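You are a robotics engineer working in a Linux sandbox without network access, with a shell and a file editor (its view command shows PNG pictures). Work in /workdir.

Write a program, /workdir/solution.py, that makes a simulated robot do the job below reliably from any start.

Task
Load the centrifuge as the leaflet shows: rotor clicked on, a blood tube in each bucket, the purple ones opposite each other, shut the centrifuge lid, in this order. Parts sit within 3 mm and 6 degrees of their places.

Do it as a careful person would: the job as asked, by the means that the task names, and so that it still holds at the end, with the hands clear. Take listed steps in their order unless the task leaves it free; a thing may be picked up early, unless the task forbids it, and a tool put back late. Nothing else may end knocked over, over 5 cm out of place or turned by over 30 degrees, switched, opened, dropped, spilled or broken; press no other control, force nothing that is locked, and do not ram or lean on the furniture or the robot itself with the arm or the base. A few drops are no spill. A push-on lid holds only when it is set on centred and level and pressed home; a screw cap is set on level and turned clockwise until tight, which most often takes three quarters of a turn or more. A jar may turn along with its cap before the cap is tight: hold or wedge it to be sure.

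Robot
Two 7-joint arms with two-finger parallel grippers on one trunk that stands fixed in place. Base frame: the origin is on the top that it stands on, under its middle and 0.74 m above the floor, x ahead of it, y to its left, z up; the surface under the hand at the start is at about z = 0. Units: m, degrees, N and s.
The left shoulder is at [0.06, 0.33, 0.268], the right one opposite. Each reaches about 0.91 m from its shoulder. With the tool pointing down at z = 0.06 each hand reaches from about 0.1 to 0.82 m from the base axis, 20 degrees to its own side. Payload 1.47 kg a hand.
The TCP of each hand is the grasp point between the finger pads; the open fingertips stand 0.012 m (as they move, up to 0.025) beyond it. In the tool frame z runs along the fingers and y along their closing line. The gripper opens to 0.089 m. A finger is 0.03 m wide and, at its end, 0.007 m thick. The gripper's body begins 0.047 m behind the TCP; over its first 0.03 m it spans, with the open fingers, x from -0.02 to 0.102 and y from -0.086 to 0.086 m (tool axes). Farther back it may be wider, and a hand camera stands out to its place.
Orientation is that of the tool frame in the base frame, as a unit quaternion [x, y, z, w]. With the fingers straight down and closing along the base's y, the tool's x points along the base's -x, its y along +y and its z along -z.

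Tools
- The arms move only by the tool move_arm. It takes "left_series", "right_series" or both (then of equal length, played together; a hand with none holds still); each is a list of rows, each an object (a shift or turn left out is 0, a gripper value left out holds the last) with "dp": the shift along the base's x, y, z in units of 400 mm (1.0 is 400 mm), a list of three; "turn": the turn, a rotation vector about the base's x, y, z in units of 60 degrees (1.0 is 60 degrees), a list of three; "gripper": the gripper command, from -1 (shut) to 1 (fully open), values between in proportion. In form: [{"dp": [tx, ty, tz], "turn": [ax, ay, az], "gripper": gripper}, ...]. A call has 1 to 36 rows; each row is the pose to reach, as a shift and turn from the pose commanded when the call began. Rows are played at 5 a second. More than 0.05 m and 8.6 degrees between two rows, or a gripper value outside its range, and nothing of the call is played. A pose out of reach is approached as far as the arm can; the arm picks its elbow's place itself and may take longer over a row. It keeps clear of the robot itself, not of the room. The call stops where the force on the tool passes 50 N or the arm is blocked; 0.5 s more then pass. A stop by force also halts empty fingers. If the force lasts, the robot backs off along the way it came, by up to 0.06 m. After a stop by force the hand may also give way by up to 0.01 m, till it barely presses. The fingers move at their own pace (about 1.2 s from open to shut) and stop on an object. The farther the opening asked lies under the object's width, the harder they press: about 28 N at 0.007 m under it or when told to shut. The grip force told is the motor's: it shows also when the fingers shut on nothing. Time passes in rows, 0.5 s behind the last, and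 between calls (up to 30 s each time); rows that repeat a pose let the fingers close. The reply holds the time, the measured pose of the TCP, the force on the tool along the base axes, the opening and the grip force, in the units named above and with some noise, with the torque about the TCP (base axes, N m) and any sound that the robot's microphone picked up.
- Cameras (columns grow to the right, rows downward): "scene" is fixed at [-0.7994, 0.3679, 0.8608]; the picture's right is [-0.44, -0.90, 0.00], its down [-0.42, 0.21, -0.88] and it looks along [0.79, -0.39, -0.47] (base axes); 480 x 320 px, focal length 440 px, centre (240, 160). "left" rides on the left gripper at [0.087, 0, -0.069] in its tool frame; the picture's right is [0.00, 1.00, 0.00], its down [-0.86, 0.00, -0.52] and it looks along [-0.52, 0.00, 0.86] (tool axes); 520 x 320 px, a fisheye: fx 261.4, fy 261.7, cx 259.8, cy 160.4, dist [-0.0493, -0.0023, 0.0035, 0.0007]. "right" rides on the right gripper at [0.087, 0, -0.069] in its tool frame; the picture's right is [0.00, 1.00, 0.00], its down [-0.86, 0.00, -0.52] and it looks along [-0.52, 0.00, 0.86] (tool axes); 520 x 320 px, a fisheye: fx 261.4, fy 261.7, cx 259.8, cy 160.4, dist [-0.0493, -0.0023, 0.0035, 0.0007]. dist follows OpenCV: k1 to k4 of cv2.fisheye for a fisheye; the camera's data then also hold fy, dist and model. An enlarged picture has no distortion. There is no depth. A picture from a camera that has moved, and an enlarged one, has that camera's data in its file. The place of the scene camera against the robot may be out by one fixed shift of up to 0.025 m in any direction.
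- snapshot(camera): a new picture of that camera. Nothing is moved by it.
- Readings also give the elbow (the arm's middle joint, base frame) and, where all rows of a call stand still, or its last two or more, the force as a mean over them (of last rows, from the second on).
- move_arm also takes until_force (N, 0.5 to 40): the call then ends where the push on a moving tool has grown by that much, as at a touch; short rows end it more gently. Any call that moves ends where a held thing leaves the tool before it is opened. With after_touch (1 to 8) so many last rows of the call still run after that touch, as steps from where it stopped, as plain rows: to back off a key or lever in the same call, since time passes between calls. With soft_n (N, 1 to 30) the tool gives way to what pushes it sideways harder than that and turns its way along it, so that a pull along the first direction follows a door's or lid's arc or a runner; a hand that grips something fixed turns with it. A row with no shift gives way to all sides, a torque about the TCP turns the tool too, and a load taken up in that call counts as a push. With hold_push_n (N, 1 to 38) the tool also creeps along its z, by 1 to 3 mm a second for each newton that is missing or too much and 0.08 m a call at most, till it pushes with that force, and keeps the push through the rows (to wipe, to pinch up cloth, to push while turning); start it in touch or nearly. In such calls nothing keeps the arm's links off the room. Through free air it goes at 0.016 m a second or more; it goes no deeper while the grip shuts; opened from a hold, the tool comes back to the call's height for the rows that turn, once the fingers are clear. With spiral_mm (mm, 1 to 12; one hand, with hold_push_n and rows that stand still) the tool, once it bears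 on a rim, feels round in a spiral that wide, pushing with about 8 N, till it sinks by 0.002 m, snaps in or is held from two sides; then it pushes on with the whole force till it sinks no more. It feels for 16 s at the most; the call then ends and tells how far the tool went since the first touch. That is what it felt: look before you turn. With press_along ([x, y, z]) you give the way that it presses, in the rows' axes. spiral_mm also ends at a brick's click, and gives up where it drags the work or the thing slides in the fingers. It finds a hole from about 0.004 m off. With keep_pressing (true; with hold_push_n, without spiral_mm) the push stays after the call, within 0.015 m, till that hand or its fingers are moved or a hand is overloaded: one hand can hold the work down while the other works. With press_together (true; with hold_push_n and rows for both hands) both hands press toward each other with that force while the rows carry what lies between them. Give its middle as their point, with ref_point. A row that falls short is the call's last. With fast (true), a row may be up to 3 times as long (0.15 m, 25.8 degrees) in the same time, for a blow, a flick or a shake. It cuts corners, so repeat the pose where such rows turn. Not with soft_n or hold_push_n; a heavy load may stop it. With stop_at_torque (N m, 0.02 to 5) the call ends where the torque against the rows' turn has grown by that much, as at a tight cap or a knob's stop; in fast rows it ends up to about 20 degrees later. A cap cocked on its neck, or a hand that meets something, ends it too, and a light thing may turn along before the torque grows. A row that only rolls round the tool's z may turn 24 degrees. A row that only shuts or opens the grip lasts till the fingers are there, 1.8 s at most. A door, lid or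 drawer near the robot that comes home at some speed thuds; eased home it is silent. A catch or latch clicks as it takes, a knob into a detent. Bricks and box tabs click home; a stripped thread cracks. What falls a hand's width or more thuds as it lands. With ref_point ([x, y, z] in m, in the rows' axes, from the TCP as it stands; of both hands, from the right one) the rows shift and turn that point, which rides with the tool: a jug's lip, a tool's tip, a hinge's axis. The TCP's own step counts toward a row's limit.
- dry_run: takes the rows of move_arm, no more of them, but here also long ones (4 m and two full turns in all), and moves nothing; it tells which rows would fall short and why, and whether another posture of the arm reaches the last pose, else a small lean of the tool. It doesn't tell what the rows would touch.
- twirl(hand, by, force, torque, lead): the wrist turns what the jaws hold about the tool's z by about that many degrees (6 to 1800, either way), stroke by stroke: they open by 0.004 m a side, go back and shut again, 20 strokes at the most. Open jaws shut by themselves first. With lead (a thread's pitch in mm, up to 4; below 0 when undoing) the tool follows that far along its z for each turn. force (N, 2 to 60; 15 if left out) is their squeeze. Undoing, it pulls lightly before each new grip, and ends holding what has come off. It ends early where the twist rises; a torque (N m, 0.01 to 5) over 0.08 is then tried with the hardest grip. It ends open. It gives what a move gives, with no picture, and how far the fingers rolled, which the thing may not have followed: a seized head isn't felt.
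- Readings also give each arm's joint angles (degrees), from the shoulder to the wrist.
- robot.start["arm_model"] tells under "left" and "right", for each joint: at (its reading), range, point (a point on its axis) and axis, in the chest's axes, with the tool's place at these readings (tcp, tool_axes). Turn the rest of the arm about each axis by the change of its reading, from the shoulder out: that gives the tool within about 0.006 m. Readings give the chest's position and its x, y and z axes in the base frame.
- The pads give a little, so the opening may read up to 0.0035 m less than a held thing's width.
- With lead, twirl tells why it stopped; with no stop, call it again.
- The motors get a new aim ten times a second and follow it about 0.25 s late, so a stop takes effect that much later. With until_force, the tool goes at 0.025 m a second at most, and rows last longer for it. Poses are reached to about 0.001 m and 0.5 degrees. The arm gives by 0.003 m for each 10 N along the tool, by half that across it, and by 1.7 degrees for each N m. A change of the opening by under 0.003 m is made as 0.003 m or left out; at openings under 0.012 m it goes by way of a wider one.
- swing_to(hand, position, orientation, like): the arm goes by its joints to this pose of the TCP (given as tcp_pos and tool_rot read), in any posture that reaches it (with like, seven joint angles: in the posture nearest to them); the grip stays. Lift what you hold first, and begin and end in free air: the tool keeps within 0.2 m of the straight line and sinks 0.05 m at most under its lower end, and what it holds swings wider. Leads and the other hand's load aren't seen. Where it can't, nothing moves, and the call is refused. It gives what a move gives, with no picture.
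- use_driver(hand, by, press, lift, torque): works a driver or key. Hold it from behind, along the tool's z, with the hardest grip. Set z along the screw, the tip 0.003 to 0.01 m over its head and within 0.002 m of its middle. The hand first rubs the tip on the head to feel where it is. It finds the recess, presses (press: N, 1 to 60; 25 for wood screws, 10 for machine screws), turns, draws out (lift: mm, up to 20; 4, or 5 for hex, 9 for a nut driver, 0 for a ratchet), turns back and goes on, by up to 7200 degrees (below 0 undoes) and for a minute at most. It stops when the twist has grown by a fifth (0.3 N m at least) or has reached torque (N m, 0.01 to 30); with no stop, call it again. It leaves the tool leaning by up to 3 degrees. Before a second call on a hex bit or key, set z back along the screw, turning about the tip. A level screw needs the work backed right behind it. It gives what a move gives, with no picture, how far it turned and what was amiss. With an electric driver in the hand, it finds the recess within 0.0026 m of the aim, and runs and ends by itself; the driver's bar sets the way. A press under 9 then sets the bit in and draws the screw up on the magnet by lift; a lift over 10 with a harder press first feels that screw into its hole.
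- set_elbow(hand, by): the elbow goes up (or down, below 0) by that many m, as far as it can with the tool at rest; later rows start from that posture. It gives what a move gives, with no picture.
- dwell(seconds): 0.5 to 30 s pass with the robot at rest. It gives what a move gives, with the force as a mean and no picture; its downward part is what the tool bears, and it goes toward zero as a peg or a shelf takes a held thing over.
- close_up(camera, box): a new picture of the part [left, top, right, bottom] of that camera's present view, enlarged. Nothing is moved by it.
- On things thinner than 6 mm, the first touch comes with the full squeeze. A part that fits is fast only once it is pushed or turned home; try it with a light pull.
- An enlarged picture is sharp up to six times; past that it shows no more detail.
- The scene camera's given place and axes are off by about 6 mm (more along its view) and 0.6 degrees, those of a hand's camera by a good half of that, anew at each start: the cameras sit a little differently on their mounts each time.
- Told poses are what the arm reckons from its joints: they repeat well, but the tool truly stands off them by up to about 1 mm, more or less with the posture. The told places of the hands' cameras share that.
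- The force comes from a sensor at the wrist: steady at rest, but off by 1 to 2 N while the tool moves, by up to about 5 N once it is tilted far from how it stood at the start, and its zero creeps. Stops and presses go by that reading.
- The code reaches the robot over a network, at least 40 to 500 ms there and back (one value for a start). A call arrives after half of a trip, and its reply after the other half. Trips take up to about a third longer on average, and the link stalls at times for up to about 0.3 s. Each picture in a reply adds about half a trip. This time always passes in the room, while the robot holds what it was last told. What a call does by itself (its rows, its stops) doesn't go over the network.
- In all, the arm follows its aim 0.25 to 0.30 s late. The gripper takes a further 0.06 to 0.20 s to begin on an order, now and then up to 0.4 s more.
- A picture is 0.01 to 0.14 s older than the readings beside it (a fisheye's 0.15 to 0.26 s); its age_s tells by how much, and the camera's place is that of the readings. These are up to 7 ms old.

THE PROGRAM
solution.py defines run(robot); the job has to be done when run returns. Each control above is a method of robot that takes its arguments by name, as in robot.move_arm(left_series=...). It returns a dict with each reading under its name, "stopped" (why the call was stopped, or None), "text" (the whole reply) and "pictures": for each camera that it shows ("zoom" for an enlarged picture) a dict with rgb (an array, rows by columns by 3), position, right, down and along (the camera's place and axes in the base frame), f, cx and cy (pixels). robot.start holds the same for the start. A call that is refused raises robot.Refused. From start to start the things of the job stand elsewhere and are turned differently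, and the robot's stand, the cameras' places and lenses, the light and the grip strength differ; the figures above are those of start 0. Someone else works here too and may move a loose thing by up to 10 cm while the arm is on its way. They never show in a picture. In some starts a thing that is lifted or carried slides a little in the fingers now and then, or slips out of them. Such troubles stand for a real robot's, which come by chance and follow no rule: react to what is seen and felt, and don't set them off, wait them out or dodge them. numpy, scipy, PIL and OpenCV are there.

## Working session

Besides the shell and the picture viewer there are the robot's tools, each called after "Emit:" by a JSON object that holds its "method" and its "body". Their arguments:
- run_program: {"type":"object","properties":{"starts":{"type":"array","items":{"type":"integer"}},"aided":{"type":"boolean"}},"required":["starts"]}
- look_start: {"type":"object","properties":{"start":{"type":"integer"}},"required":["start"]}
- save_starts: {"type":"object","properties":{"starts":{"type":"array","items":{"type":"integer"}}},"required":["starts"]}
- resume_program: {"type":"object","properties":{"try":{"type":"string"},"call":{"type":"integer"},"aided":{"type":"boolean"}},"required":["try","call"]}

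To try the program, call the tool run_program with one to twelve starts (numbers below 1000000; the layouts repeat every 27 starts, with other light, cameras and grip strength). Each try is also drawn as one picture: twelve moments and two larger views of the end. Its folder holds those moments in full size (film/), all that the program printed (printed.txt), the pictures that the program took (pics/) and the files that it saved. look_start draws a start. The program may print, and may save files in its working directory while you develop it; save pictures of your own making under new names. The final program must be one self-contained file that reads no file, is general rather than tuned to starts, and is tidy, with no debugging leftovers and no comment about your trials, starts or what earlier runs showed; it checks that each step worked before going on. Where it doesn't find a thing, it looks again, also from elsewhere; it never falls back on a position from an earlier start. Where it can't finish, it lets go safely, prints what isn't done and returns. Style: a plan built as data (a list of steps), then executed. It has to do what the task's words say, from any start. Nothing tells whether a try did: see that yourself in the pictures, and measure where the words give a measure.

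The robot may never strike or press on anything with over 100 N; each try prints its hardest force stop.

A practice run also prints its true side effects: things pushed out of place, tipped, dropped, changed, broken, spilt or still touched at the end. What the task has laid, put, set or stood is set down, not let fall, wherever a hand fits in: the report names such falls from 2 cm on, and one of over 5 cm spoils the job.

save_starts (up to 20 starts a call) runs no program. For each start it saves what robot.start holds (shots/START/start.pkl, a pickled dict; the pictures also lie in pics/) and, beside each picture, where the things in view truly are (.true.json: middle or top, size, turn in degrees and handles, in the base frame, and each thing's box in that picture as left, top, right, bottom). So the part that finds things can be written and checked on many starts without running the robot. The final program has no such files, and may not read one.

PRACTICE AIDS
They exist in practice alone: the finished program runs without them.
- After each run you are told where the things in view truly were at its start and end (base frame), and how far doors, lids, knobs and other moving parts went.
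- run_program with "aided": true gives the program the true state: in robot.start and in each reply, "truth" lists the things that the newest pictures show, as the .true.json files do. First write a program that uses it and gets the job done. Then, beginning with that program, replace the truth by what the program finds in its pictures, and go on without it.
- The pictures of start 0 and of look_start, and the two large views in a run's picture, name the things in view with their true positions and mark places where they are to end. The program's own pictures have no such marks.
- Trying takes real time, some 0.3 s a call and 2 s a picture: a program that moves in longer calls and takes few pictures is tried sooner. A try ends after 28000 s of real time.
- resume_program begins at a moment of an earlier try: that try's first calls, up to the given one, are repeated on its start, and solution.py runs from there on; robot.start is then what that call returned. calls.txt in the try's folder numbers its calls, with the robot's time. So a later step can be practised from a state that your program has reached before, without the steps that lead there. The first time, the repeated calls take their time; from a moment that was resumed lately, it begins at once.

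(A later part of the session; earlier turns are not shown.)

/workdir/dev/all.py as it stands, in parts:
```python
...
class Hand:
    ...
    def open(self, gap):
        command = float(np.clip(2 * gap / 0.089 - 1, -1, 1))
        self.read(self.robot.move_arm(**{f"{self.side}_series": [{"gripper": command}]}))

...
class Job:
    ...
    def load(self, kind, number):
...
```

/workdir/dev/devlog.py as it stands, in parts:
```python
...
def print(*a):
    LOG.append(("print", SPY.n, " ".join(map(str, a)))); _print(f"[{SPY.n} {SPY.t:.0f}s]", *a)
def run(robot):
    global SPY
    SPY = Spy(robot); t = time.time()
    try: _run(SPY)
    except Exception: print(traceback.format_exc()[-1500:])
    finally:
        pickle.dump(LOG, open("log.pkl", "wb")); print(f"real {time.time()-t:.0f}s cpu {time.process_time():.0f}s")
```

Emit:
{"method": "run_program", "body": {"starts": [109,112,124,129,123,126,131,134,118,119,115,110], "aided": true}}

```text
start 109: the program ran to its end; ended at 12 s after 8 calls; force stops 0; side effects: none; picture: runs/018_start109/film.png
truly, at the start (base frame, m): bucket middle [0.494, 0.213, 0.032], turned -26.0 degrees; bucket middle [0.28, -0.025, 0.032], turned -127.0 degrees; bucket middle [0.068, 0.099, 0.032], turned 168.0 degrees; bucket middle [0.402, 0.126, 0.032], turned -118.0 degrees; bucket middle [0.09, 0.237, 0.032], turned -154.0 degrees; bucket middle [0.17, 0.408, 0.032], turned 175.0 degrees; blood tube middle [0.132, 0.2, 0.048], turned -18.0 degrees; blood tube middle [0.127, 0.131, 0.048], turned 7.0 degrees; blood tube middle [0.201, 0.197, 0.048], turned 32.0 degrees; blood tube middle [0.169, 0.233, 0.048], turned 57.0 degrees; blood tube middle [0.164, 0.164, 0.048], turned 82.0 degrees;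 blood tube middle [0.095, 0.166, 0.048], turned 107.0 degrees; rotor middle [0.574, 0.414, 0.028], turned -43.0 degrees; centrifuge lid middle [0.214, 0.422, 0.246], turned to 100.0 degrees (shut 0.0, open 100.0)
truly, at the end (base frame, m): bucket middle [0.494, 0.213, 0.032], turned -26.0 degrees; bucket middle [0.28, -0.025, 0.032], turned -127.0 degrees; bucket middle [0.068, 0.099, 0.032], turned 168.0 degrees; bucket middle [0.402, 0.126, 0.032], turned -118.0 degrees; bucket middle [0.09, 0.237, 0.032], turned -154.0 degrees; bucket middle [0.17, 0.408, 0.032], turned 175.0 degrees; blood tube middle [0.132, 0.2, 0.048], turned -18.0 degrees; blood tube middle [0.127, 0.131, 0.048], turned 7.0 degrees; blood tube middle [0.201, 0.197, 0.048], turned 32.0 degrees; blood tube middle [0.169, 0.233, 0.048], turned 57.0 degrees; blood tube middle [0.164, 0.164, 0.048], turned 82.0 degrees; blood tube middle [0.095, 0.166, 0.048], turned 107.0 degrees; rotor middle [0.574, 0.414, 0.028], turned -43.0 degrees; centrifuge lid middle [0.214, 0.422, 0.246], turned to 100.0 degrees (shut 0.0, open 100.0); centrifuge middle [0.329, 0.308, 0.067], turned 45.0 degrees; tube rack middle [0.148, 0.182, 0.023], turned 42.0 degrees
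truly, parts that move: centrifuge lid turns from 0 (shut) to 100 (open) degrees: 100 at the start, 100 to 100 on the way, 100 at the end
[8 12s] Traceback (most recent call last):
  File "solution.py", line 1830, in run
    try: _run(SPY)
         ~~~~^^^^^
  File "solution.py", line 1782, in run
    if not carry_out(job, step):
           ~~~~~~~~~^^^^^^^^^^^
  File "solution.py", line 1772, in carry_out
    step.action(job, *step.arguments)
    ~~~~~~~~~~~^^^^^^^^^^^^^^^^^^^^^^
  File "solution.py", line 1378, in measure_centrifuge
    self.measure_with(hand)
    ~~~~~~~~~~~~~~~~~^^^^^^
  File "solution.py", line 1366, in measure_with
    fix, spindle, degrees, share = fit_centrifuge(pictures, bench.spindle, bench.degrees)
                                   ~~~~~~~~~~~~~~^^^^^^^^^^^^^^^^^^^^^^^^^^^^^^^^^^^^^^^^
  File "solution.py", line 1808, in new
    r = old(*a, **k); LOG.append((name, SPY.n, describe(a, k, r))); return r
  File "solution.py", line 789, in fit_centrifuge
    views, centre, turn = state(amounts)
                          ~~~~~^^^^^^^^^
  File "solution.py", line 786, in state
    return [View(p, values[:6]) for p in pictures], level(values[6:8], 0.0), about(UP, values[8])
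                                                    ~~~~~^^^^^^^^^^^^^^^^^^
  File "solution.py", line 113, in level
    return point * np.array([1, 1, 0]) + np.multiply.outer(z, UP)
           ~~~~~~^~~~~~~~~~~~~~~~~~~~~
ValueError: operands could not be broadcast together with shapes (2,) (3,) 

[8 12s] real 23s cpu 1s

start 112: the program ran to its end; ended at 17 s after 9 calls; force stops 0; side effects: none; picture: runs/018_start112/film.png
truly, at the start (base frame, m): bucket middle [0.167, -0.294, 0.032], turned 13.0 degrees; bucket middle [0.314, 0.018, 0.032], turned -28.0 degrees; bucket middle [0.495, 0.007, 0.032], turned -109.0 degrees; bucket middle [0.057, -0.199, 0.032], turned 55.0 degrees; bucket middle [0.103, -0.232, 0.032], turned 150.0 degrees; bucket middle [0.007, -0.112, 0.032], turned 151.0 degrees; blood tube middle [0.221, -0.004, 0.048], turned -110.0 degrees; blood tube middle [0.152, 0.003, 0.048], turned -85.0 degrees; blood tube middle [0.217, -0.073, 0.048], turned -60.0 degrees; blood tube middle [0.253, -0.042, 0.048], turned -35.0 degrees; blood tube middle [0.185, -0.035, 0.048], turned -10.0 degrees; blood tube middle [0.189, 0.034, 0.048], turned 15.0 degrees; rotor middle [0.465, -0.596, 0.028], turned 159.0 degrees; centrifuge lid middle [0.493, -0.143, 0.246], turned to 100.0 degrees (shut 0.0, open 100.0)
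truly, at the end (base frame, m): bucket middle [0.167, -0.294, 0.032], turned 13.0 degrees; bucket middle [0.314, 0.018, 0.032], turned -28.0 degrees; bucket middle [0.495, 0.007, 0.032], turned -109.0 degrees; bucket middle [0.057, -0.199, 0.032], turned 55.0 degrees; bucket middle [0.103, -0.232, 0.032], turned 150.0 degrees; bucket middle [0.007, -0.112, 0.032], turned 151.0 degrees; blood tube middle [0.221, -0.004, 0.048], turned -110.0 degrees; blood tube middle [0.152, 0.003, 0.048], turned -85.0 degrees; blood tube middle [0.217, -0.073, 0.048], turned -60.0 degrees; blood tube middle [0.253, -0.042, 0.048], turned -35.0 degrees; blood tube middle [0.185, -0.035, 0.048], turned -10.0 degrees; blood tube middle [0.189, 0.034, 0.048], turned 15.0 degrees; rotor middle [0.465, -0.596, 0.028], turned 159.0 degrees; centrifuge lid middle [0.493, -0.143, 0.246], turned to 100.0 degrees (shut 0.0, open 100.0); centrifuge middle [0.378, -0.258, 0.067], turned -45.0 degrees; bucket rack middle [0.148, -0.141, 0.02], turned -45.0 degrees
truly, parts that move: centrifuge lid turns from 0 (shut) to 100 (open) degrees: 100 at the start, 100 to 100 on the way, 100 at the end
[9 16s] Traceback (most recent call last):
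  File "solution.py", line 1830, in run
    try: _run(SPY)
         ~~~~^^^^^
  File "solution.py", line 1782, in run
    if not carry_out(job, step):
           ~~~~~~~~~^^^^^^^^^^^
  File "solution.py", line 1772, in carry_out
    step.action(job, *step.arguments)
    ~~~~~~~~~~~^^^^^^^^^^^^^^^^^^^^^^
  File "solution.py", line 1378, in measure_centrifuge
    self.measure_with(hand)
    ~~~~~~~~~~~~~~~~~^^^^^^
  File "solution.py", line 1366, in measure_with
    fix, spindle, degrees, share = fit_centrifuge(pictures, bench.spindle, bench.degrees)
                                   ~~~~~~~~~~~~~~^^^^^^^^^^^^^^^^^^^^^^^^^^^^^^^^^^^^^^^^
  File "solution.py", line 1808, in new
    r = old(*a, **k); LOG.append((name, SPY.n, describe(a, k, r))); return r
  File "solution.py", line 789, in fit_centrifuge
    views, centre, turn = state(amounts)
                          ~~~~~^^^^^^^^^
  File "solution.py", line 786, in state
    return [View(p, values[:6]) for p in pictures], level(values[6:8], 0.0), about(UP, values[8])
                                                    ~~~~~^^^^^^^^^^^^^^^^^^
  File "solution.py", line 113, in level
    return point * np.array([1, 1, 0]) + np.multiply.outer(z, UP)
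           ~~~~~~^~~~~~~~~~~~~~~~~~~~~
ValueError: operands could not be broadcast together with shapes (2,) (3,) 

[9 16s] real 33s cpu 2s

start 124: the program ran to its end; ended at 11 s after 8 calls; force stops 0; side effects: none; picture: runs/018_start124/film.png
truly, at the start (base frame, m): bucket middle [0.306, 0.144, 0.032], turned -127.0 degrees; bucket middle [0.156, -0.296, 0.032], turned -138.0 degrees; bucket middle [0.472, 0.082, 0.032], turned 168.0 degrees; bucket middle [0.074, -0.129, 0.032], turned 116.0 degrees; bucket middle [0.186, -0.255, 0.032], turned 14.0 degrees; bucket middle [0.3, -0.395, 0.032], turned 120.0 degrees; blood tube middle [0.253, 0.022, 0.048], turned -112.0 degrees; blood tube middle [0.184, 0.032, 0.048], turned -87.0 degrees; blood tube middle [0.246, -0.047, 0.048], turned -62.0 degrees; blood tube middle [0.284, -0.017, 0.048], turned -37.0 degrees; blood tube middle [0.215, -0.007, 0.048], turned -12.0 degrees; blood tube middle [0.222, 0.061, 0.048], turned 13.0 degrees; rotor middle [0.47, -0.404, 0.028], turned 46.0 degrees; centrifuge lid middle [0.493, -0.073, 0.246], turned to 100.0 degrees (shut 0.0, open 100.0)
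truly, at the end (base frame, m): bucket middle [0.306, 0.144, 0.032], turned -127.0 degrees; bucket middle [0.156, -0.296, 0.032], turned -138.0 degrees; bucket middle [0.472, 0.082, 0.032], turned 168.0 degrees; bucket middle [0.074, -0.129, 0.032], turned 116.0 degrees; bucket middle [0.186, -0.255, 0.032], turned 14.0 degrees; bucket middle [0.3, -0.395, 0.032], turned 120.0 degrees; blood tube middle [0.253, 0.022, 0.048], turned -112.0 degrees; blood tube middle [0.184, 0.032, 0.048], turned -87.0 degrees; blood tube middle [0.246, -0.047, 0.048], turned -62.0 degrees; blood tube middle [0.284, -0.017, 0.048], turned -37.0 degrees; blood tube middle [0.215, -0.007, 0.048], turned -12.0 degrees; blood tube middle [0.222, 0.061, 0.048], turned 13.0 degrees; rotor middle [0.47, -0.404, 0.028], turned 46.0 degrees; centrifuge lid middle [0.493, -0.073, 0.246], turned to 100.0 degrees (shut 0.0, open 100.0); centrifuge middle [0.378, -0.187, 0.067], turned -45.0 degrees; tube rack middle [0.234, 0.007, 0.023], turned -52.0 degrees
truly, parts that move: centrifuge lid turns from 0 (shut) to 100 (open) degrees: 100 at the start, 100 to 100 on the way, 100 at the end
[8 11s] Traceback (most recent call last):
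  File "solution.py", line 1830, in run
    try: _run(SPY)
         ~~~~^^^^^
  File "solution.py", line 1782, in run
    if not carry_out(job, step):
           ~~~~~~~~~^^^^^^^^^^^
  File "solution.py", line 1772, in carry_out
    step.action(job, *step.arguments)
    ~~~~~~~~~~~^^^^^^^^^^^^^^^^^^^^^^
  File "solution.py", line 1378, in measure_centrifuge
    self.measure_with(hand)
    ~~~~~~~~~~~~~~~~~^^^^^^
  File "solution.py", line 1366, in measure_with
    fix, spindle, degrees, share = fit_centrifuge(pictures, bench.spindle, bench.degrees)
                                   ~~~~~~~~~~~~~~^^^^^^^^^^^^^^^^^^^^^^^^^^^^^^^^^^^^^^^^
  File "solution.py", line 1808, in new
    r = old(*a, **k); LOG.append((name, SPY.n, describe(a, k, r))); return r
  File "solution.py", line 789, in fit_centrifuge
    views, centre, turn = state(amounts)
                          ~~~~~^^^^^^^^^
  File "solution.py", line 786, in state
    return [View(p, values[:6]) for p in pictures], level(values[6:8], 0.0), about(UP, values[8])
                                                    ~~~~~^^^^^^^^^^^^^^^^^^
  File "solution.py", line 113, in level
    return point * np.array([1, 1, 0]) + np.multiply.outer(z, UP)
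           ~~~~~~^~~~~~~~~~~~~~~~~~~~~
ValueError: operands could not be broadcast together with shapes (2,) (3,) 

[8 11s] real 22s cpu 1s

start 129: the program ran to its end; ended at 13 s after 8 calls; force stops 0; side effects: none; picture: runs/018_start129/film.png
truly, at the start (base frame, m): bucket middle [0.525, 0.52, 0.032], turned 78.0 degrees; bucket middle [0.595, 0.37, 0.032], turned 180.0 degrees; bucket middle [0.125, 0.267, 0.032], turned 155.0 degrees; bucket middle [0.171, 0.483, 0.032], turned -164.0 degrees; bucket middle [0.266, 0.673, 0.032], turned -179.0 degrees; bucket middle [0.313, 0.714, 0.032], turned 2.0 degrees; blood tube middle [0.41, 0.594, 0.048], turned -152.0 degrees; blood tube middle [0.363, 0.645, 0.048], turned -127.0 degrees; blood tube middle [0.36, 0.545, 0.048], turned -102.0 degrees; blood tube middle [0.408, 0.544, 0.048], turned -77.0 degrees; blood tube middle [0.362, 0.595, 0.048], turned -52.0 degrees; blood tube middle [0.411, 0.644, 0.048], turned -27.0 degrees; rotor middle [0.177, 0.057, 0.028], turned -27.0 degrees; centrifuge lid middle [0.497, 0.3, 0.246], turned to 100.0 degrees (shut 0.0, open 100.0)
truly, at the end (base frame, m): bucket middle [0.525, 0.52, 0.032], turned 78.0 degrees; bucket middle [0.595, 0.37, 0.032], turned 180.0 degrees; bucket middle [0.125, 0.267, 0.032], turned 155.0 degrees; bucket middle [0.171, 0.483, 0.032], turned -164.0 degrees; bucket middle [0.266, 0.673, 0.032], turned -179.0 degrees; bucket middle [0.313, 0.714, 0.032], turned 2.0 degrees; blood tube middle [0.41, 0.594, 0.048], turned -152.0 degrees; blood tube middle [0.363, 0.645, 0.048], turned -127.0 degrees; blood tube middle [0.36, 0.545, 0.048], turned -102.0 degrees; blood tube middle [0.408, 0.544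, 0.048], turned -77.0 degrees; blood tube middle [0.362, 0.595, 0.048], turned -52.0 degrees; blood tube middle [0.411, 0.644, 0.048], turned -27.0 degrees; rotor middle [0.177, 0.057, 0.028], turned -27.0 degrees; centrifuge lid middle [0.497, 0.3, 0.246], turned to 100.0 degrees (shut 0.0, open 100.0); centrifuge middle [0.335, 0.3, 0.067], turned -90.0 degrees; bucket rack middle [0.255, 0.545, 0.02], turned -90.0 degrees
truly, parts that move: centrifuge lid turns from 0 (shut) to 100 (open) degrees: 100 at the start, 100 to 100 on the way, 100 at the end
[8 12s] Traceback (most recent call last):
  File "solution.py", line 1830, in run
    try: _run(SPY)
         ~~~~^^^^^
  File "solution.py", line 1782, in run
    if not carry_out(job, step):
           ~~~~~~~~~^^^^^^^^^^^
  File "solution.py", line 1772, in carry_out
    step.action(job, *step.arguments)
    ~~~~~~~~~~~^^^^^^^^^^^^^^^^^^^^^^
  File "solution.py", line 1378, in measure_centrifuge
    self.measure_with(hand)
    ~~~~~~~~~~~~~~~~~^^^^^^
  File "solution.py", line 1366, in measure_with
    fix, spindle, degrees, share = fit_centrifuge(pictures, bench.spindle, bench.degrees)
                                   ~~~~~~~~~~~~~~^^^^^^^^^^^^^^^^^^^^^^^^^^^^^^^^^^^^^^^^
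  File "solution.py", line 1808, in new
    r = old(*a, **k); LOG.append((name, SPY.n, describe(a, k, r))); return r
  File "solution.py", line 789, in fit_centrifuge
    views, centre, turn = state(amounts)
                          ~~~~~^^^^^^^^^
  File "solution.py", line 786, in state
    return [View(p, values[:6]) for p in pictures], level(values[6:8], 0.0), about(UP, values[8])
                                                    ~~~~~^^^^^^^^^^^^^^^^^^
  File "solution.py", line 113, in level
    return point * np.array([1, 1, 0]) + np.multiply.outer(z, UP)
           ~~~~~~^~~~~~~~~~~~~~~~~~~~~
ValueError: operands could not be broadcast together with shapes (2,) (3,) 

[8 12s] real 26s cpu 1s

start 123: the program ran to its end; ended at 18 s after 10 calls; force stops 0; side effects: none; picture: runs/018_start123/film.png
truly, at the start (base frame, m): bucket middle [0.09, 0.124, 0.032], turned 18.0 degrees; bucket middle [0.052, -0.242, 0.032], turned 159.0 degrees; bucket middle [0.063, 0.069, 0.032], turned 147.0 degrees; bucket middle [0.21, -0.317, 0.032], turned -23.0 degrees; bucket middle [0.009, -0.087, 0.032], turned -39.0 degrees; bucket middle [0.108, -0.225, 0.032], turned 29.0 degrees; blood tube middle [0.254, 0.081, 0.048], turned -90.0 degrees; blood tube middle [0.186, 0.065, 0.048], turned -65.0 degrees; blood tube middle [0.273, 0.015, 0.048], turned -40.0 degrees; blood tube middle [0.297, 0.056, 0.048], turned -15.0 degrees; blood tube middle [0.23, 0.04, 0.048], turned 10.0 degrees; blood tube middle [0.211, 0.106, 0.048], turned 35.0 degrees; rotor middle [0.526, -0.439, 0.028], turned 49.0 degrees; centrifuge lid middle [0.493, -0.073, 0.246], turned to 100.0 degrees (shut 0.0, open 100.0)
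truly, at the end (base frame, m): bucket middle [0.09, 0.124, 0.032], turned 18.0 degrees; bucket middle [0.052, -0.242, 0.032], turned 159.0 degrees; bucket middle [0.063, 0.069, 0.032], turned 147.0 degrees; bucket middle [0.21, -0.317, 0.032], turned -23.0 degrees; bucket middle [0.009, -0.087, 0.032], turned -39.0 degrees; bucket middle [0.108, -0.225, 0.032], turned 29.0 degrees; blood tube middle [0.254, 0.081, 0.048], turned -90.0 degrees; blood tube middle [0.186, 0.065, 0.048], turned -65.0 degrees; blood tube middle [0.273, 0.015, 0.048], turned -40.0 degrees; blood tube middle [0.297, 0.056, 0.048], turned -15.0 degrees; blood tube middle [0.23, 0.04, 0.048], turned 10.0 degrees; blood tube middle [0.211, 0.106, 0.048], turned 35.0 degrees; rotor middle [0.526, -0.439, 0.028], turned 49.0 degrees; centrifuge lid middle [0.493, -0.073, 0.246], turned to 100.0 degrees (shut 0.0, open 100.0); centrifuge middle [0.378, -0.187, 0.067], turned -45.0 degrees; bucket rack middle [0.148, -0.071, 0.02], turned -45.0 degrees
truly, parts that move: centrifuge lid turns from 0 (shut) to 100 (open) degrees: 100 at the start, 100 to 100 on the way, 100 at the end
[10 18s] Traceback (most recent call last):
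  File "solution.py", line 1830, in run
    try: _run(SPY)
         ~~~~^^^^^
  File "solution.py", line 1782, in run
    if not carry_out(job, step):
           ~~~~~~~~~^^^^^^^^^^^
  File "solution.py", line 1772, in carry_out
    step.action(job, *step.arguments)
    ~~~~~~~~~~~^^^^^^^^^^^^^^^^^^^^^^
  File "solution.py", line 1378, in measure_centrifuge
    self.measure_with(hand)
    ~~~~~~~~~~~~~~~~~^^^^^^
  File "solution.py", line 1366, in measure_with
    fix, spindle, degrees, share = fit_centrifuge(pictures, bench.spindle, bench.degrees)
                                   ~~~~~~~~~~~~~~^^^^^^^^^^^^^^^^^^^^^^^^^^^^^^^^^^^^^^^^
  File "solution.py", line 1808, in new
    r = old(*a, **k); LOG.append((name, SPY.n, describe(a, k, r))); return r
  File "solution.py", line 789, in fit_centrifuge
    views, centre, turn = state(amounts)
                          ~~~~~^^^^^^^^^
  File "solution.py", line 786, in state
    return [View(p, values[:6]) for p in pictures], level(values[6:8], 0.0), about(UP, values[8])
                                                    ~~~~~^^^^^^^^^^^^^^^^^^
  File "solution.py", line 113, in level
    return point * np.array([1, 1, 0]) + np.multiply.outer(z, UP)
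           ~~~~~~^~~~~~~~~~~~~~~~~~~~~
ValueError: operands could not be broadcast together with shapes (2,) (3,) 

[10 18s] real 32s cpu 2s

start 126: the program ran to its end; ended at 13 s after 9 calls; force stops 0; side effects: none; picture: runs/018_start126/film.png
truly, at the start (base frame, m): bucket middle [0.295, 0.192, 0.032], turned -69.0 degrees; bucket middle [0.167, -0.288, 0.032], turned 19.0 degrees; bucket middle [0.03, -0.204, 0.032], turned -109.0 degrees; bucket middle [0.512, 0.084, 0.032], turned 145.0 degrees; bucket middle [0.096, 0.087, 0.032], turned -7.0 degrees; bucket middle [0.227, -0.296, 0.032], turned -56.0 degrees; blood tube middle [0.272, 0.047, 0.048], turned -106.0 degrees; blood tube middle [0.203, 0.049, 0.048], turned -81.0 degrees; blood tube middle [0.272, -0.023, 0.048], turned -56.0 degrees; blood tube middle [0.307, 0.011, 0.048], turned -31.0 degrees; blood tube middle [0.238, 0.013, 0.048], turned -6.0 degrees; blood tube middle [0.237, 0.082, 0.048], turned 19.0 degrees; rotor middle [0.515, -0.504, 0.028], turned 48.0 degrees; centrifuge lid middle [0.493, -0.073, 0.246], turned to 100.0 degrees (shut 0.0, open 100.0)
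truly, at the end (base frame, m): bucket middle [0.295, 0.192, 0.032], turned -69.0 degrees; bucket middle [0.167, -0.288, 0.032], turned 19.0 degrees; bucket middle [0.03, -0.204, 0.032], turned -109.0 degrees; bucket middle [0.512, 0.084, 0.032], turned 145.0 degrees; bucket middle [0.096, 0.087, 0.032], turned -7.0 degrees; bucket middle [0.227, -0.296, 0.032], turned -56.0 degrees; blood tube middle [0.272, 0.047, 0.048], turned -106.0 degrees; blood tube middle [0.203, 0.049, 0.048], turned -81.0 degrees; blood tube middle [0.272, -0.023, 0.048], turned -56.0 degrees; blood tube middle [0.307, 0.011, 0.048], turned -31.0 degrees; blood tube middle [0.238, 0.013, 0.048], turned -6.0 degrees; blood tube middle [0.237, 0.082, 0.048], turned 19.0 degrees; rotor middle [0.515, -0.504, 0.028], turned 48.0 degrees; centrifuge lid middle [0.493, -0.073, 0.246], turned to 100.0 degrees (shut 0.0, open 100.0); centrifuge middle [0.378, -0.187, 0.067], turned -45.0 degrees; tube rack middle [0.255, 0.03, 0.023], turned -46.0 degrees
truly, parts that move: centrifuge lid turns from 0 (shut) to 100 (open) degrees: 100 at the start, 100 to 100 on the way, 100 at the end
[9 13s] Traceback (most recent call last):
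  File "solution.py", line 1830, in run
    try: _run(SPY)
         ~~~~^^^^^
  File "solution.py", line 1782, in run
    if not carry_out(job, step):
           ~~~~~~~~~^^^^^^^^^^^
  File "solution.py", line 1772, in carry_out
    step.action(job, *step.arguments)
    ~~~~~~~~~~~^^^^^^^^^^^^^^^^^^^^^^
  File "solution.py", line 1378, in measure_centrifuge
    self.measure_with(hand)
    ~~~~~~~~~~~~~~~~~^^^^^^
  File "solution.py", line 1366, in measure_with
    fix, spindle, degrees, share = fit_centrifuge(pictures, bench.spindle, bench.degrees)
                                   ~~~~~~~~~~~~~~^^^^^^^^^^^^^^^^^^^^^^^^^^^^^^^^^^^^^^^^
  File "solution.py", line 1808, in new
    r = old(*a, **k); LOG.append((name, SPY.n, describe(a, k, r))); return r
  File "solution.py", line 789, in fit_centrifuge
    views, centre, turn = state(amounts)
                          ~~~~~^^^^^^^^^
  File "solution.py", line 786, in state
    return [View(p, values[:6]) for p in pictures], level(values[6:8], 0.0), about(UP, values[8])
                                                    ~~~~~^^^^^^^^^^^^^^^^^^
  File "solution.py", line 113, in level
    return point * np.array([1, 1, 0]) + np.multiply.outer(z, UP)
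           ~~~~~~^~~~~~~~~~~~~~~~~~~~~
ValueError: operands could not be broadcast together with shapes (2,) (3,) 

[9 13s] real 29s cpu 2s

start 131: the program ran to its end; ended at 11 s after 8 calls; force stops 0; side effects: none; picture: runs/018_start131/film.png
truly, at the start (base frame, m): bucket middle [0.152, 0.11, 0.032], turned -20.0 degrees; bucket middle [0.149, -0.273, 0.032], turned 38.0 degrees; bucket middle [0.375, 0.149, 0.032], turned 150.0 degrees; bucket middle [0.465, 0.104, 0.032], turned -97.0 degrees; bucket middle [0.03, -0.233, 0.032], turned -77.0 degrees; bucket middle [0.161, -0.003, 0.032], turned -35.0 degrees; blood tube middle [0.285, 0.026, 0.048], turned -105.0 degrees; blood tube middle [0.216, 0.027, 0.048], turned -80.0 degrees; blood tube middle [0.286, -0.044, 0.048], turned -55.0 degrees; blood tube middle [0.32, -0.01, 0.048], turned -30.0 degrees; blood tube middle [0.251, -0.008, 0.048], turned -5.0 degrees; blood tube middle [0.25, 0.061, 0.048], turned 20.0 degrees; rotor middle [0.471, -0.408, 0.028], turned 131.0 degrees; centrifuge lid middle [0.493, -0.073, 0.246], turned to 100.0 degrees (shut 0.0, open 100.0)
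truly, at the end (base frame, m): bucket middle [0.152, 0.11, 0.032], turned -20.0 degrees; bucket middle [0.149, -0.273, 0.032], turned 38.0 degrees; bucket middle [0.375, 0.149, 0.032], turned 150.0 degrees; bucket middle [0.465, 0.104, 0.032], turned -97.0 degrees; bucket middle [0.03, -0.233, 0.032], turned -77.0 degrees; bucket middle [0.161, -0.003, 0.032], turned -35.0 degrees; blood tube middle [0.285, 0.026, 0.048], turned -105.0 degrees; blood tube middle [0.216, 0.027, 0.048], turned -80.0 degrees; blood tube middle [0.286, -0.044, 0.048], turned -55.0 degrees; blood tube middle [0.32, -0.01, 0.048], turned -30.0 degrees; blood tube middle [0.251, -0.008, 0.048], turned -5.0 degrees; blood tube middle [0.25, 0.061, 0.048], turned 20.0 degrees; rotor middle [0.471, -0.408, 0.028], turned 131.0 degrees; centrifuge lid middle [0.493, -0.073, 0.246], turned to 100.0 degrees (shut 0.0, open 100.0); centrifuge middle [0.378, -0.187, 0.067], turned -45.0 degrees; tube rack middle [0.268, 0.009, 0.023], turned -45.0 degrees
truly, parts that move: centrifuge lid turns from 0 (shut) to 100 (open) degrees: 100 at the start, 100 to 100 on the way, 100 at the end
[8 11s] Traceback (most recent call last):
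  File "solution.py", line 1830, in run
    try: _run(SPY)
         ~~~~^^^^^
  File "solution.py", line 1782, in run
    if not carry_out(job, step):
           ~~~~~~~~~^^^^^^^^^^^
  File "solution.py", line 1772, in carry_out
    step.action(job, *step.arguments)
    ~~~~~~~~~~~^^^^^^^^^^^^^^^^^^^^^^
  File "solution.py", line 1378, in measure_centrifuge
    self.measure_with(hand)
    ~~~~~~~~~~~~~~~~~^^^^^^
  File "solution.py", line 1366, in measure_with
    fix, spindle, degrees, share = fit_centrifuge(pictures, bench.spindle, bench.degrees)
                                   ~~~~~~~~~~~~~~^^^^^^^^^^^^^^^^^^^^^^^^^^^^^^^^^^^^^^^^
  File "solution.py", line 1808, in new
    r = old(*a, **k); LOG.append((name, SPY.n, describe(a, k, r))); return r
  File "solution.py", line 789, in fit_centrifuge
    views, centre, turn = state(amounts)
                          ~~~~~^^^^^^^^^
  File "solution.py", line 786, in state
    return [View(p, values[:6]) for p in pictures], level(values[6:8], 0.0), about(UP, values[8])
                                                    ~~~~~^^^^^^^^^^^^^^^^^^
  File "solution.py", line 113, in level
    return point * np.array([1, 1, 0]) + np.multiply.outer(z, UP)
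           ~~~~~~^~~~~~~~~~~~~~~~~~~~~
ValueError: operands could not be broadcast together with shapes (2,) (3,) 

[8 11s] real 24s cpu 1s

start 134: the program ran to its end; ended at 15 s after 10 calls; force stops 0; side effects: none; picture: runs/018_start134/film.png
truly, at the start (base frame, m): bucket middle [0.384, -0.006, 0.032], turned 16.0 degrees; bucket middle [0.392, 0.124, 0.032], turned -152.0 degrees; bucket middle [0.304, -0.059, 0.032], turned -87.0 degrees; bucket middle [0.511, 0.235, 0.032], turned -39.0 degrees; bucket middle [-0.077, 0.299, 0.012], turned 116.0 degrees; bucket middle [0.248, -0.04, 0.032], turned 126.0 degrees; blood tube middle [0.124, 0.185, 0.048], turned -18.0 degrees; blood tube middle [0.118, 0.116, 0.048], turned 7.0 degrees; blood tube middle [0.193, 0.182, 0.048], turned 32.0 degrees; blood tube middle [0.161, 0.218, 0.048], turned 57.0 degrees; blood tube middle [0.156, 0.149, 0.048], turned 82.0 degrees; blood tube middle [0.086, 0.151, 0.048], turned 107.0 degrees; rotor middle [0.614, 0.346, 0.028], turned 121.0 degrees; centrifuge lid middle [0.214, 0.422, 0.246], turned to 100.0 degrees (shut 0.0, open 100.0)
truly, at the end (base frame, m): bucket middle [0.384, -0.006, 0.032], turned 16.0 degrees; bucket middle [0.392, 0.124, 0.032], turned -152.0 degrees; bucket middle [0.304, -0.059, 0.032], turned -87.0 degrees; bucket middle [0.511, 0.235, 0.032], turned -39.0 degrees; bucket middle [0.248, -0.04, 0.032], turned 126.0 degrees; blood tube middle [0.124, 0.185, 0.048], turned -18.0 degrees; blood tube middle [0.118, 0.116, 0.048], turned 7.0 degrees; blood tube middle [0.193, 0.182, 0.048], turned 32.0 degrees; blood tube middle [0.161, 0.218, 0.048], turned 57.0 degrees; blood tube middle [0.156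, 0.149, 0.048], turned 82.0 degrees; blood tube middle [0.086, 0.151, 0.048], turned 107.0 degrees; rotor middle [0.614, 0.346, 0.028], turned 121.0 degrees; centrifuge lid middle [0.214, 0.422, 0.246], turned to 100.0 degrees (shut 0.0, open 100.0); centrifuge middle [0.329, 0.308, 0.067], turned 45.0 degrees; tube rack middle [0.14, 0.167, 0.023], turned 42.0 degrees; bucket rack middle [0.212, 0.078, 0.02], turned 45.0 degrees
truly, parts that move: centrifuge lid turns from 0 (shut) to 100 (open) degrees: 100 at the start, 100 to 100 on the way, 100 at the end
[10 14s] Traceback (most recent call last):
  File "solution.py", line 1830, in run
    try: _run(SPY)
         ~~~~^^^^^
  File "solution.py", line 1782, in run
    if not carry_out(job, step):
           ~~~~~~~~~^^^^^^^^^^^
  File "solution.py", line 1772, in carry_out
    step.action(job, *step.arguments)
    ~~~~~~~~~~~^^^^^^^^^^^^^^^^^^^^^^
  File "solution.py", line 1378, in measure_centrifuge
    self.measure_with(hand)
    ~~~~~~~~~~~~~~~~~^^^^^^
  File "solution.py", line 1366, in measure_with
    fix, spindle, degrees, share = fit_centrifuge(pictures, bench.spindle, bench.degrees)
                                   ~~~~~~~~~~~~~~^^^^^^^^^^^^^^^^^^^^^^^^^^^^^^^^^^^^^^^^
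  File "solution.py", line 1808, in new
    r = old(*a, **k); LOG.append((name, SPY.n, describe(a, k, r))); return r
  File "solution.py", line 789, in fit_centrifuge
    views, centre, turn = state(amounts)
                          ~~~~~^^^^^^^^^
  File "solution.py", line 786, in state
    return [View(p, values[:6]) for p in pictures], level(values[6:8], 0.0), about(UP, values[8])
                                                    ~~~~~^^^^^^^^^^^^^^^^^^
  File "solution.py", line 113, in level
    return point * np.array([1, 1, 0]) + np.multiply.outer(z, UP)
           ~~~~~~^~~~~~~~~~~~~~~~~~~~~
ValueError: operands could not be broadcast together with shapes (2,) (3,) 

[10 14s] real 31s cpu 2s

start 118: the program ran to its end; ended at 12 s after 8 calls; force stops 0; side effects: none; picture: runs/018_start118/film.png
truly, at the start (base frame, m): bucket middle [0.428, -0.219, 0.032], turned 162.0 degrees; bucket middle [0.281, -0.242, 0.032], turned 19.0 degrees; bucket middle [0.265, -0.189, 0.032], turned -68.0 degrees; bucket middle [0.111, 0.21, 0.032], turned -176.0 degrees; bucket middle [0.068, -0.042, 0.032], turned 81.0 degrees; bucket middle [0.078, -0.137, 0.032], turned 173.0 degrees; blood tube middle [0.161, 0.082, 0.048], turned -63.0 degrees; blood tube middle [0.109, 0.037, 0.048], turned -38.0 degrees; blood tube middle [0.209, 0.032, 0.048], turned -13.0 degrees; blood tube middle [0.211, 0.08, 0.048], turned 12.0 degrees; blood tube middle [0.159, 0.035, 0.048], turned 37.0 degrees; blood tube middle [0.111, 0.085, 0.048], turned 62.0 degrees; rotor middle [0.676, -0.197, 0.028], turned -170.0 degrees; centrifuge lid middle [0.45, 0.148, 0.246], turned to 100.0 degrees (shut 0.0, open 100.0)
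truly, at the end (base frame, m): bucket middle [0.428, -0.219, 0.032], turned 162.0 degrees; bucket middle [0.281, -0.242, 0.032], turned 19.0 degrees; bucket middle [0.265, -0.189, 0.032], turned -68.0 degrees; bucket middle [0.111, 0.21, 0.032], turned -176.0 degrees; bucket middle [0.068, -0.042, 0.032], turned 81.0 degrees; bucket middle [0.078, -0.137, 0.032], turned 173.0 degrees; blood tube middle [0.161, 0.082, 0.048], turned -63.0 degrees; blood tube middle [0.109, 0.037, 0.048], turned -38.0 degrees; blood tube middle [0.209, 0.032, 0.048], turned -13.0 degrees; blood tube middle [0.211, 0.08, 0.048], turned 12.0 degrees; blood tube middle [0.159, 0.035, 0.048], turned 37.0 degrees; blood tube middle [0.111, 0.085, 0.048], turned 62.0 degrees; rotor middle [0.676, -0.197, 0.028], turned -170.0 degrees; centrifuge lid middle [0.45, 0.148, 0.246], turned to 100.0 degrees (shut 0.0, open 100.0); centrifuge middle [0.45, -0.014, 0.067], turned 0.0 degrees; bucket rack middle [0.205, -0.094, 0.02], turned 0.0 degrees
truly, parts that move: centrifuge lid turns from 0 (shut) to 100 (open) degrees: 100 at the start, 100 to 100 on the way, 100 at the end
[8 12s] Traceback (most recent call last):
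  File "solution.py", line 1830, in run
    try: _run(SPY)
         ~~~~^^^^^
  File "solution.py", line 1782, in run
    if not carry_out(job, step):
           ~~~~~~~~~^^^^^^^^^^^
  File "solution.py", line 1772, in carry_out
    step.action(job, *step.arguments)
    ~~~~~~~~~~~^^^^^^^^^^^^^^^^^^^^^^
  File "solution.py", line 1378, in measure_centrifuge
    self.measure_with(hand)
    ~~~~~~~~~~~~~~~~~^^^^^^
  File "solution.py", line 1366, in measure_with
    fix, spindle, degrees, share = fit_centrifuge(pictures, bench.spindle, bench.degrees)
                                   ~~~~~~~~~~~~~~^^^^^^^^^^^^^^^^^^^^^^^^^^^^^^^^^^^^^^^^
  File "solution.py", line 1808, in new
    r = old(*a, **k); LOG.append((name, SPY.n, describe(a, k, r))); return r
  File "solution.py", line 789, in fit_centrifuge
    views, centre, turn = state(amounts)
                          ~~~~~^^^^^^^^^
  File "solution.py", line 786, in state
    return [View(p, values[:6]) for p in pictures], level(values[6:8], 0.0), about(UP, values[8])
                                                    ~~~~~^^^^^^^^^^^^^^^^^^
  File "solution.py", line 113, in level
    return point * np.array([1, 1, 0]) + np.multiply.outer(z, UP)
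           ~~~~~~^~~~~~~~~~~~~~~~~~~~~
ValueError: operands could not be broadcast together with shapes (2,) (3,) 

[8 12s] real 26s cpu 1s

start 119: the program ran to its end; ended at 17 s after 10 calls; force stops 0; side effects: none; picture: runs/018_start119/film.png
truly, at the start (base frame, m): bucket middle [0.284, -0.028, 0.032], turned 175.0 degrees; bucket middle [0.282, 0.063, 0.032], turned -126.0 degrees; bucket middle [0.328, 0.031, 0.032], turned 134.0 degrees; bucket middle [0.406, 0.086, 0.032], turned 136.0 degrees; bucket middle [0.157, -0.007, 0.032], turned 62.0 degrees; bucket middle [0.555, 0.264, 0.032], turned 90.0 degrees; blood tube middle [0.119, 0.179, 0.048], turned -15.0 degrees; blood tube middle [0.117, 0.109, 0.048], turned 10.0 degrees; blood tube middle [0.188, 0.179, 0.048], turned 35.0 degrees; blood tube middle [0.155, 0.214, 0.048], turned 60.0 degrees; blood tube middle [0.153, 0.144, 0.048], turned 85.0 degrees; blood tube middle [0.083, 0.144, 0.048], turned 110.0 degrees; rotor middle [0.586, 0.469, 0.028], turned 138.0 degrees; centrifuge lid middle [0.214, 0.422, 0.246], turned to 100.0 degrees (shut 0.0, open 100.0)
truly, at the end (base frame, m): bucket middle [0.284, -0.028, 0.032], turned 175.0 degrees; bucket middle [0.282, 0.063, 0.032], turned -126.0 degrees; bucket middle [0.328, 0.031, 0.032], turned 134.0 degrees; bucket middle [0.406, 0.086, 0.032], turned 136.0 degrees; bucket middle [0.157, -0.007, 0.032], turned 62.0 degrees; bucket middle [0.555, 0.264, 0.032], turned 90.0 degrees; blood tube middle [0.119, 0.179, 0.048], turned -15.0 degrees; blood tube middle [0.117, 0.109, 0.048], turned 10.0 degrees; blood tube middle [0.188, 0.179, 0.048], turned 35.0 degrees; blood tube middle [0.155, 0.214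, 0.048], turned 60.0 degrees; blood tube middle [0.153, 0.144, 0.048], turned 85.0 degrees; blood tube middle [0.083, 0.144, 0.048], turned 110.0 degrees; rotor middle [0.586, 0.469, 0.028], turned 138.0 degrees; centrifuge lid middle [0.214, 0.422, 0.246], turned to 100.0 degrees (shut 0.0, open 100.0); centrifuge middle [0.329, 0.308, 0.067], turned 45.0 degrees; tube rack middle [0.136, 0.161, 0.023], turned 45.0 degrees
truly, parts that move: centrifuge lid turns from 0 (shut) to 100 (open) degrees: 100 at the start, 100 to 100 on the way, 100 at the end
[10 17s] Traceback (most recent call last):
  File "solution.py", line 1830, in run
    try: _run(SPY)
         ~~~~^^^^^
  File "solution.py", line 1782, in run
    if not carry_out(job, step):
           ~~~~~~~~~^^^^^^^^^^^
  File "solution.py", line 1772, in carry_out
    step.action(job, *step.arguments)
    ~~~~~~~~~~~^^^^^^^^^^^^^^^^^^^^^^
  File "solution.py", line 1378, in measure_centrifuge
    self.measure_with(hand)
    ~~~~~~~~~~~~~~~~~^^^^^^
  File "solution.py", line 1366, in measure_with
    fix, spindle, degrees, share = fit_centrifuge(pictures, bench.spindle, bench.degrees)
                                   ~~~~~~~~~~~~~~^^^^^^^^^^^^^^^^^^^^^^^^^^^^^^^^^^^^^^^^
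  File "solution.py", line 1808, in new
    r = old(*a, **k); LOG.append((name, SPY.n, describe(a, k, r))); return r
  File "solution.py", line 789, in fit_centrifuge
    views, centre, turn = state(amounts)
                          ~~~~~^^^^^^^^^
  File "solution.py", line 786, in state
    return [View(p, values[:6]) for p in pictures], level(values[6:8], 0.0), about(UP, values[8])
                                                    ~~~~~^^^^^^^^^^^^^^^^^^
  File "solution.py", line 113, in level
    return point * np.array([1, 1, 0]) + np.multiply.outer(z, UP)
           ~~~~~~^~~~~~~~~~~~~~~~~~~~~
ValueError: operands could not be broadcast together with shapes (2,) (3,) 

[10 17s] real 30s cpu 1s

start 115: the program ran to its end; ended at 19 s after 10 calls; force stops 0; side effects: none; picture: runs/018_start115/film.png
truly, at the start (base frame, m): bucket middle [0.042, -0.2, 0.032], turned 55.0 degrees; bucket middle [0.083, -0.169, 0.032], turned 87.0 degrees; bucket middle [0.211, -0.134, 0.032], turned 57.0 degrees; bucket middle [0.383, 0.15, 0.032], turned 173.0 degrees; bucket middle [0.429, 0.041, 0.032], turned 98.0 degrees; bucket middle [0.126, 0.11, 0.032], turned -157.0 degrees; blood tube middle [0.258, 0.024, 0.048], turned -100.0 degrees; blood tube middle [0.188, 0.02, 0.048], turned -75.0 degrees; blood tube middle [0.264, -0.045, 0.048], turned -50.0 degrees; blood tube middle [0.296, -0.008, 0.048], turned -25.0 degrees; blood tube middle [0.226, -0.012, 0.048], turned 0.0 degrees; blood tube middle [0.219, 0.057, 0.048], turned 25.0 degrees; rotor middle [0.483, -0.457, 0.028], turned -46.0 degrees; centrifuge lid middle [0.493, -0.073, 0.246], turned to 100.0 degrees (shut 0.0, open 100.0)
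truly, at the end (base frame, m): bucket middle [0.042, -0.2, 0.032], turned 55.0 degrees; bucket middle [0.083, -0.169, 0.032], turned 87.0 degrees; bucket middle [0.211, -0.134, 0.032], turned 57.0 degrees; bucket middle [0.383, 0.15, 0.032], turned 173.0 degrees; bucket middle [0.429, 0.041, 0.032], turned 98.0 degrees; bucket middle [0.126, 0.11, 0.032], turned -157.0 degrees; blood tube middle [0.258, 0.024, 0.048], turned -100.0 degrees; blood tube middle [0.188, 0.02, 0.048], turned -75.0 degrees; blood tube middle [0.264, -0.045, 0.048], turned -50.0 degrees; blood tube middle [0.296, -0.008, 0.048], turned -25.0 degrees; blood tube middle [0.226, -0.012, 0.048], turned 0.0 degrees; blood tube middle [0.219, 0.057, 0.048], turned 25.0 degrees; rotor middle [0.483, -0.457, 0.028], turned -46.0 degrees; centrifuge lid middle [0.493, -0.073, 0.246], turned to 100.0 degrees (shut 0.0, open 100.0); centrifuge middle [0.378, -0.187, 0.067], turned -45.0 degrees; tube rack middle [0.242, 0.006, 0.023], turned -40.0 degrees
truly, parts that move: centrifuge lid turns from 0 (shut) to 100 (open) degrees: 100 at the start, 100 to 100 on the way, 100 at the end
[10 18s] Traceback (most recent call last):
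  File "solution.py", line 1830, in run
    try: _run(SPY)
         ~~~~^^^^^
  File "solution.py", line 1782, in run
    if not carry_out(job, step):
           ~~~~~~~~~^^^^^^^^^^^
  File "solution.py", line 1772, in carry_out
    step.action(job, *step.arguments)
    ~~~~~~~~~~~^^^^^^^^^^^^^^^^^^^^^^
  File "solution.py", line 1378, in measure_centrifuge
    self.measure_with(hand)
    ~~~~~~~~~~~~~~~~~^^^^^^
  File "solution.py", line 1366, in measure_with
    fix, spindle, degrees, share = fit_centrifuge(pictures, bench.spindle, bench.degrees)
                                   ~~~~~~~~~~~~~~^^^^^^^^^^^^^^^^^^^^^^^^^^^^^^^^^^^^^^^^
  File "solution.py", line 1808, in new
    r = old(*a, **k); LOG.append((name, SPY.n, describe(a, k, r))); return r
  File "solution.py", line 789, in fit_centrifuge
    views, centre, turn = state(amounts)
                          ~~~~~^^^^^^^^^
  File "solution.py", line 786, in state
    return [View(p, values[:6]) for p in pictures], level(values[6:8], 0.0), about(UP, values[8])
                                                    ~~~~~^^^^^^^^^^^^^^^^^^
  File "solution.py", line 113, in level
    return point * np.array([1, 1, 0]) + np.multiply.outer(z, UP)
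           ~~~~~~^~~~~~~~~~~~~~~~~~~~~
ValueError: operands could not be broadcast together with shapes (2,) (3,) 

[10 18s] real 36s cpu 2s

start 110: the program ran to its end; ended at 13 s after 9 calls; force stops 0; side effects: none; picture: runs/018_start110/film.png
truly, at the start (base frame, m): bucket middle [0.086, -0.16, 0.032], turned -76.0 degrees; bucket middle [0.157, -0.195, 0.032], turned 60.0 degrees; bucket middle [0.202, -0.303, 0.032], turned 26.0 degrees; bucket middle [0.008, -0.186, 0.032], turned 129.0 degrees; bucket middle [0.015, -0.1, 0.032], turned 148.0 degrees; bucket middle [0.228, -0.359, 0.032], turned 27.0 degrees; blood tube middle [0.342, 0.108, 0.048], turned -77.0 degrees; blood tube middle [0.28, 0.077, 0.048], turned -52.0 degrees; blood tube middle [0.376, 0.048, 0.048], turned -27.0 degrees; blood tube middle [0.39, 0.093, 0.048], turned -2.0 degrees; blood tube middle [0.328, 0.062, 0.048], turned 23.0 degrees; blood tube middle [0.295, 0.123, 0.048], turned 48.0 degrees; rotor middle [0.486, -0.42, 0.028], turned 116.0 degrees; centrifuge lid middle [0.493, -0.073, 0.246], turned to 100.0 degrees (shut 0.0, open 100.0)
truly, at the end (base frame, m): bucket middle [0.086, -0.16, 0.032], turned -76.0 degrees; bucket middle [0.157, -0.195, 0.032], turned 60.0 degrees; bucket middle [0.202, -0.303, 0.032], turned 26.0 degrees; bucket middle [0.008, -0.186, 0.032], turned 129.0 degrees; bucket middle [0.015, -0.1, 0.032], turned 148.0 degrees; bucket middle [0.228, -0.359, 0.032], turned 27.0 degrees; blood tube middle [0.342, 0.108, 0.048], turned -77.0 degrees; blood tube middle [0.28, 0.077, 0.048], turned -52.0 degrees; blood tube middle [0.376, 0.048, 0.048], turned -27.0 degrees; blood tube middle [0.39, 0.093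, 0.048], turned -2.0 degrees; blood tube middle [0.328, 0.062, 0.048], turned 23.0 degrees; blood tube middle [0.295, 0.123, 0.048], turned 48.0 degrees; rotor middle [0.486, -0.42, 0.028], turned 116.0 degrees; centrifuge lid middle [0.493, -0.073, 0.246], turned to 100.0 degrees (shut 0.0, open 100.0); centrifuge middle [0.378, -0.187, 0.067], turned -45.0 degrees; bucket rack middle [0.148, -0.071, 0.02], turned -45.0 degrees
truly, parts that move: centrifuge lid turns from 0 (shut) to 100 (open) degrees: 100 at the start, 100 to 100 on the way, 100 at the end
[9 13s] Traceback (most recent call last):
  File "solution.py", line 1830, in run
    try: _run(SPY)
         ~~~~^^^^^
  File "solution.py", line 1782, in run
    if not carry_out(job, step):
           ~~~~~~~~~^^^^^^^^^^^
  File "solution.py", line 1772, in carry_out
    step.action(job, *step.arguments)
    ~~~~~~~~~~~^^^^^^^^^^^^^^^^^^^^^^
  File "solution.py", line 1378, in measure_centrifuge
    self.measure_with(hand)
    ~~~~~~~~~~~~~~~~~^^^^^^
  File "solution.py", line 1366, in measure_with
    fix, spindle, degrees, share = fit_centrifuge(pictures, bench.spindle, bench.degrees)
                                   ~~~~~~~~~~~~~~^^^^^^^^^^^^^^^^^^^^^^^^^^^^^^^^^^^^^^^^
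  File "solution.py", line 1808, in new
    r = old(*a, **k); LOG.append((name, SPY.n, describe(a, k, r))); return r
  File "solution.py", line 789, in fit_centrifuge
    views, centre, turn = state(amounts)
                          ~~~~~^^^^^^^^^
  File "solution.py", line 786, in state
    return [View(p, values[:6]) for p in pictures], level(values[6:8], 0.0), about(UP, values[8])
                                                    ~~~~~^^^^^^^^^^^^^^^^^^
  File "solution.py", line 113, in level
    return point * np.array([1, 1, 0]) + np.multiply.outer(z, UP)
           ~~~~~~^~~~~~~~~~~~~~~~~~~~~
ValueError: operands could not be broadcast together with shapes (2,) (3,) 

[9 13s] real 27s cpu 1s
```

```bash
cd /workdir/dev; sed -i 's/level(values\[6:8\], 0.0)/np.r_[values[6:8], 0.0]/g' src/3_see.py; grep -n "level(" src/*.py | cut -c1-170; sed -i 's/print(traceback.format_exc()\[-1500:\])/print(" ".join(l.strip() for l in traceback.format_exc().split("\\n") if "~" not in l and "^" not in l)[-450:])/' devlog.py; python3 - <<'E'
import json,glob
for s in range(27):
    for f in glob.glob(f'/workdir/shots/{s}/**/*.true.json',recursive=True):
        d=json.load(open(f))
        L=d if isinstance(d,list) else d.get('things',d)
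        for t in L:
            if 'bucket' in str(t.get('name','')) and 'rack' not in t['name']:
                c=t.get('middle') or t.get('centre')
                if c and c[2]<0.03: print(s,f,t)
E
ls /workdir/shots/26 /workdir/shots/26/pics
```

```text
src/1_base.py:112:def level(point, z):
src/3_see.py:28:    def on_level(self, pixels, z):
src/3_see.py:247:    tops = view.on_level(pixels[view.shows(pixels)], kind.rest_z)
src/3_see.py:279:    return level(middles[best], 0.0), float(scores[best])
src/5_bench.py:54:        rods += [rod(level(p.top, 0.0), level(p.top, 0.046), 0.034) for p in self.vacated if p.kind in TUBES]
src/5_bench.py:63:        return [Part(kind, level(spot.top, kind.rest_z), np.eye(3), 1.0, 0.003) for spot in self.vacated
src/5_bench.py:83:            return Part(kind, level(spindle, kind.seat_z), self.turn)
src/5_bench.py:85:        return Part(kind, level(ring, kind.seat_z), np.eye(3))
src/6_ways.py:118:    over = level(near, np.maximum(near[:, 2], 0.135))
src/6_ways.py:119:    clear = level(near, np.maximum(near[:, 2] + lifts, at[:, 2] + 0.11))
src/7_job.py:183:            poses = [(level(hand.linkage.shoulder, z) + radius * compass(bearing), tool_down(bearing + yaw, 15))
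src/7_job.py:271:            away = unit(level(guess.top - view.place, 0.0))
src/7_job.py:343:        hand.slide(level(at, way.places[0, 2]), turn=turn)
src/7_job.py:348:                hand.slide(level(hand.place, free_z), level(at + feel @ [np.cross(across, UP), across], free_z))
src/7_job.py:350:                hand.slide(level(hand.aim[0], at[2] - 0.005), step=0.004, until_force=force)
src/7_job.py:356:        hand.slide(level(hand.place, way.places[0, 2]))
src/7_job.py:363:        hand.slide(level(hand.place, height))
src/7_job.py:511:                hand.slide(level(hand.place, 0.3), step=0.005, until_force=10)
26 /workdir/shots/26/pics/000_scene.true.json {'name': 'bucket', 'centre': [-0.077, 0.299, 0.012], 'size': [0.027, 0.026, 0.064], 'yaw': 116.0, 'tilt': 87, 'foot_top_z': [-0.007, 0.031], 'box': [174, 97, 187, 110]}
26 /workdir/shots/26/pics/000_right.true.json {'name': 'bucket', 'centre': [-0.077, 0.299, 0.012], 'size': [0.027, 0.026, 0.064], 'yaw': 116.0, 'tilt': 87, 'foot_top_z': [-0.007, 0.031], 'box': [363, -97, 394, -65]}
26 /workdir/shots/26/pics/000_left.true.json {'name': 'bucket', 'centre': [-0.077, 0.299, 0.012], 'size': [0.027, 0.026, 0.064], 'yaw': 116.0, 'tilt': 87, 'foot_top_z': [-0.007, 0.031]}
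/workdir/shots/26:
pics
start.pkl

/workdir/shots/26/pics:
000_left.json
000_left.png
000_left.true.json
000_right.json
000_right.png
000_right.true.json
000_scene.json
000_scene.png
000_scene.true.json
```

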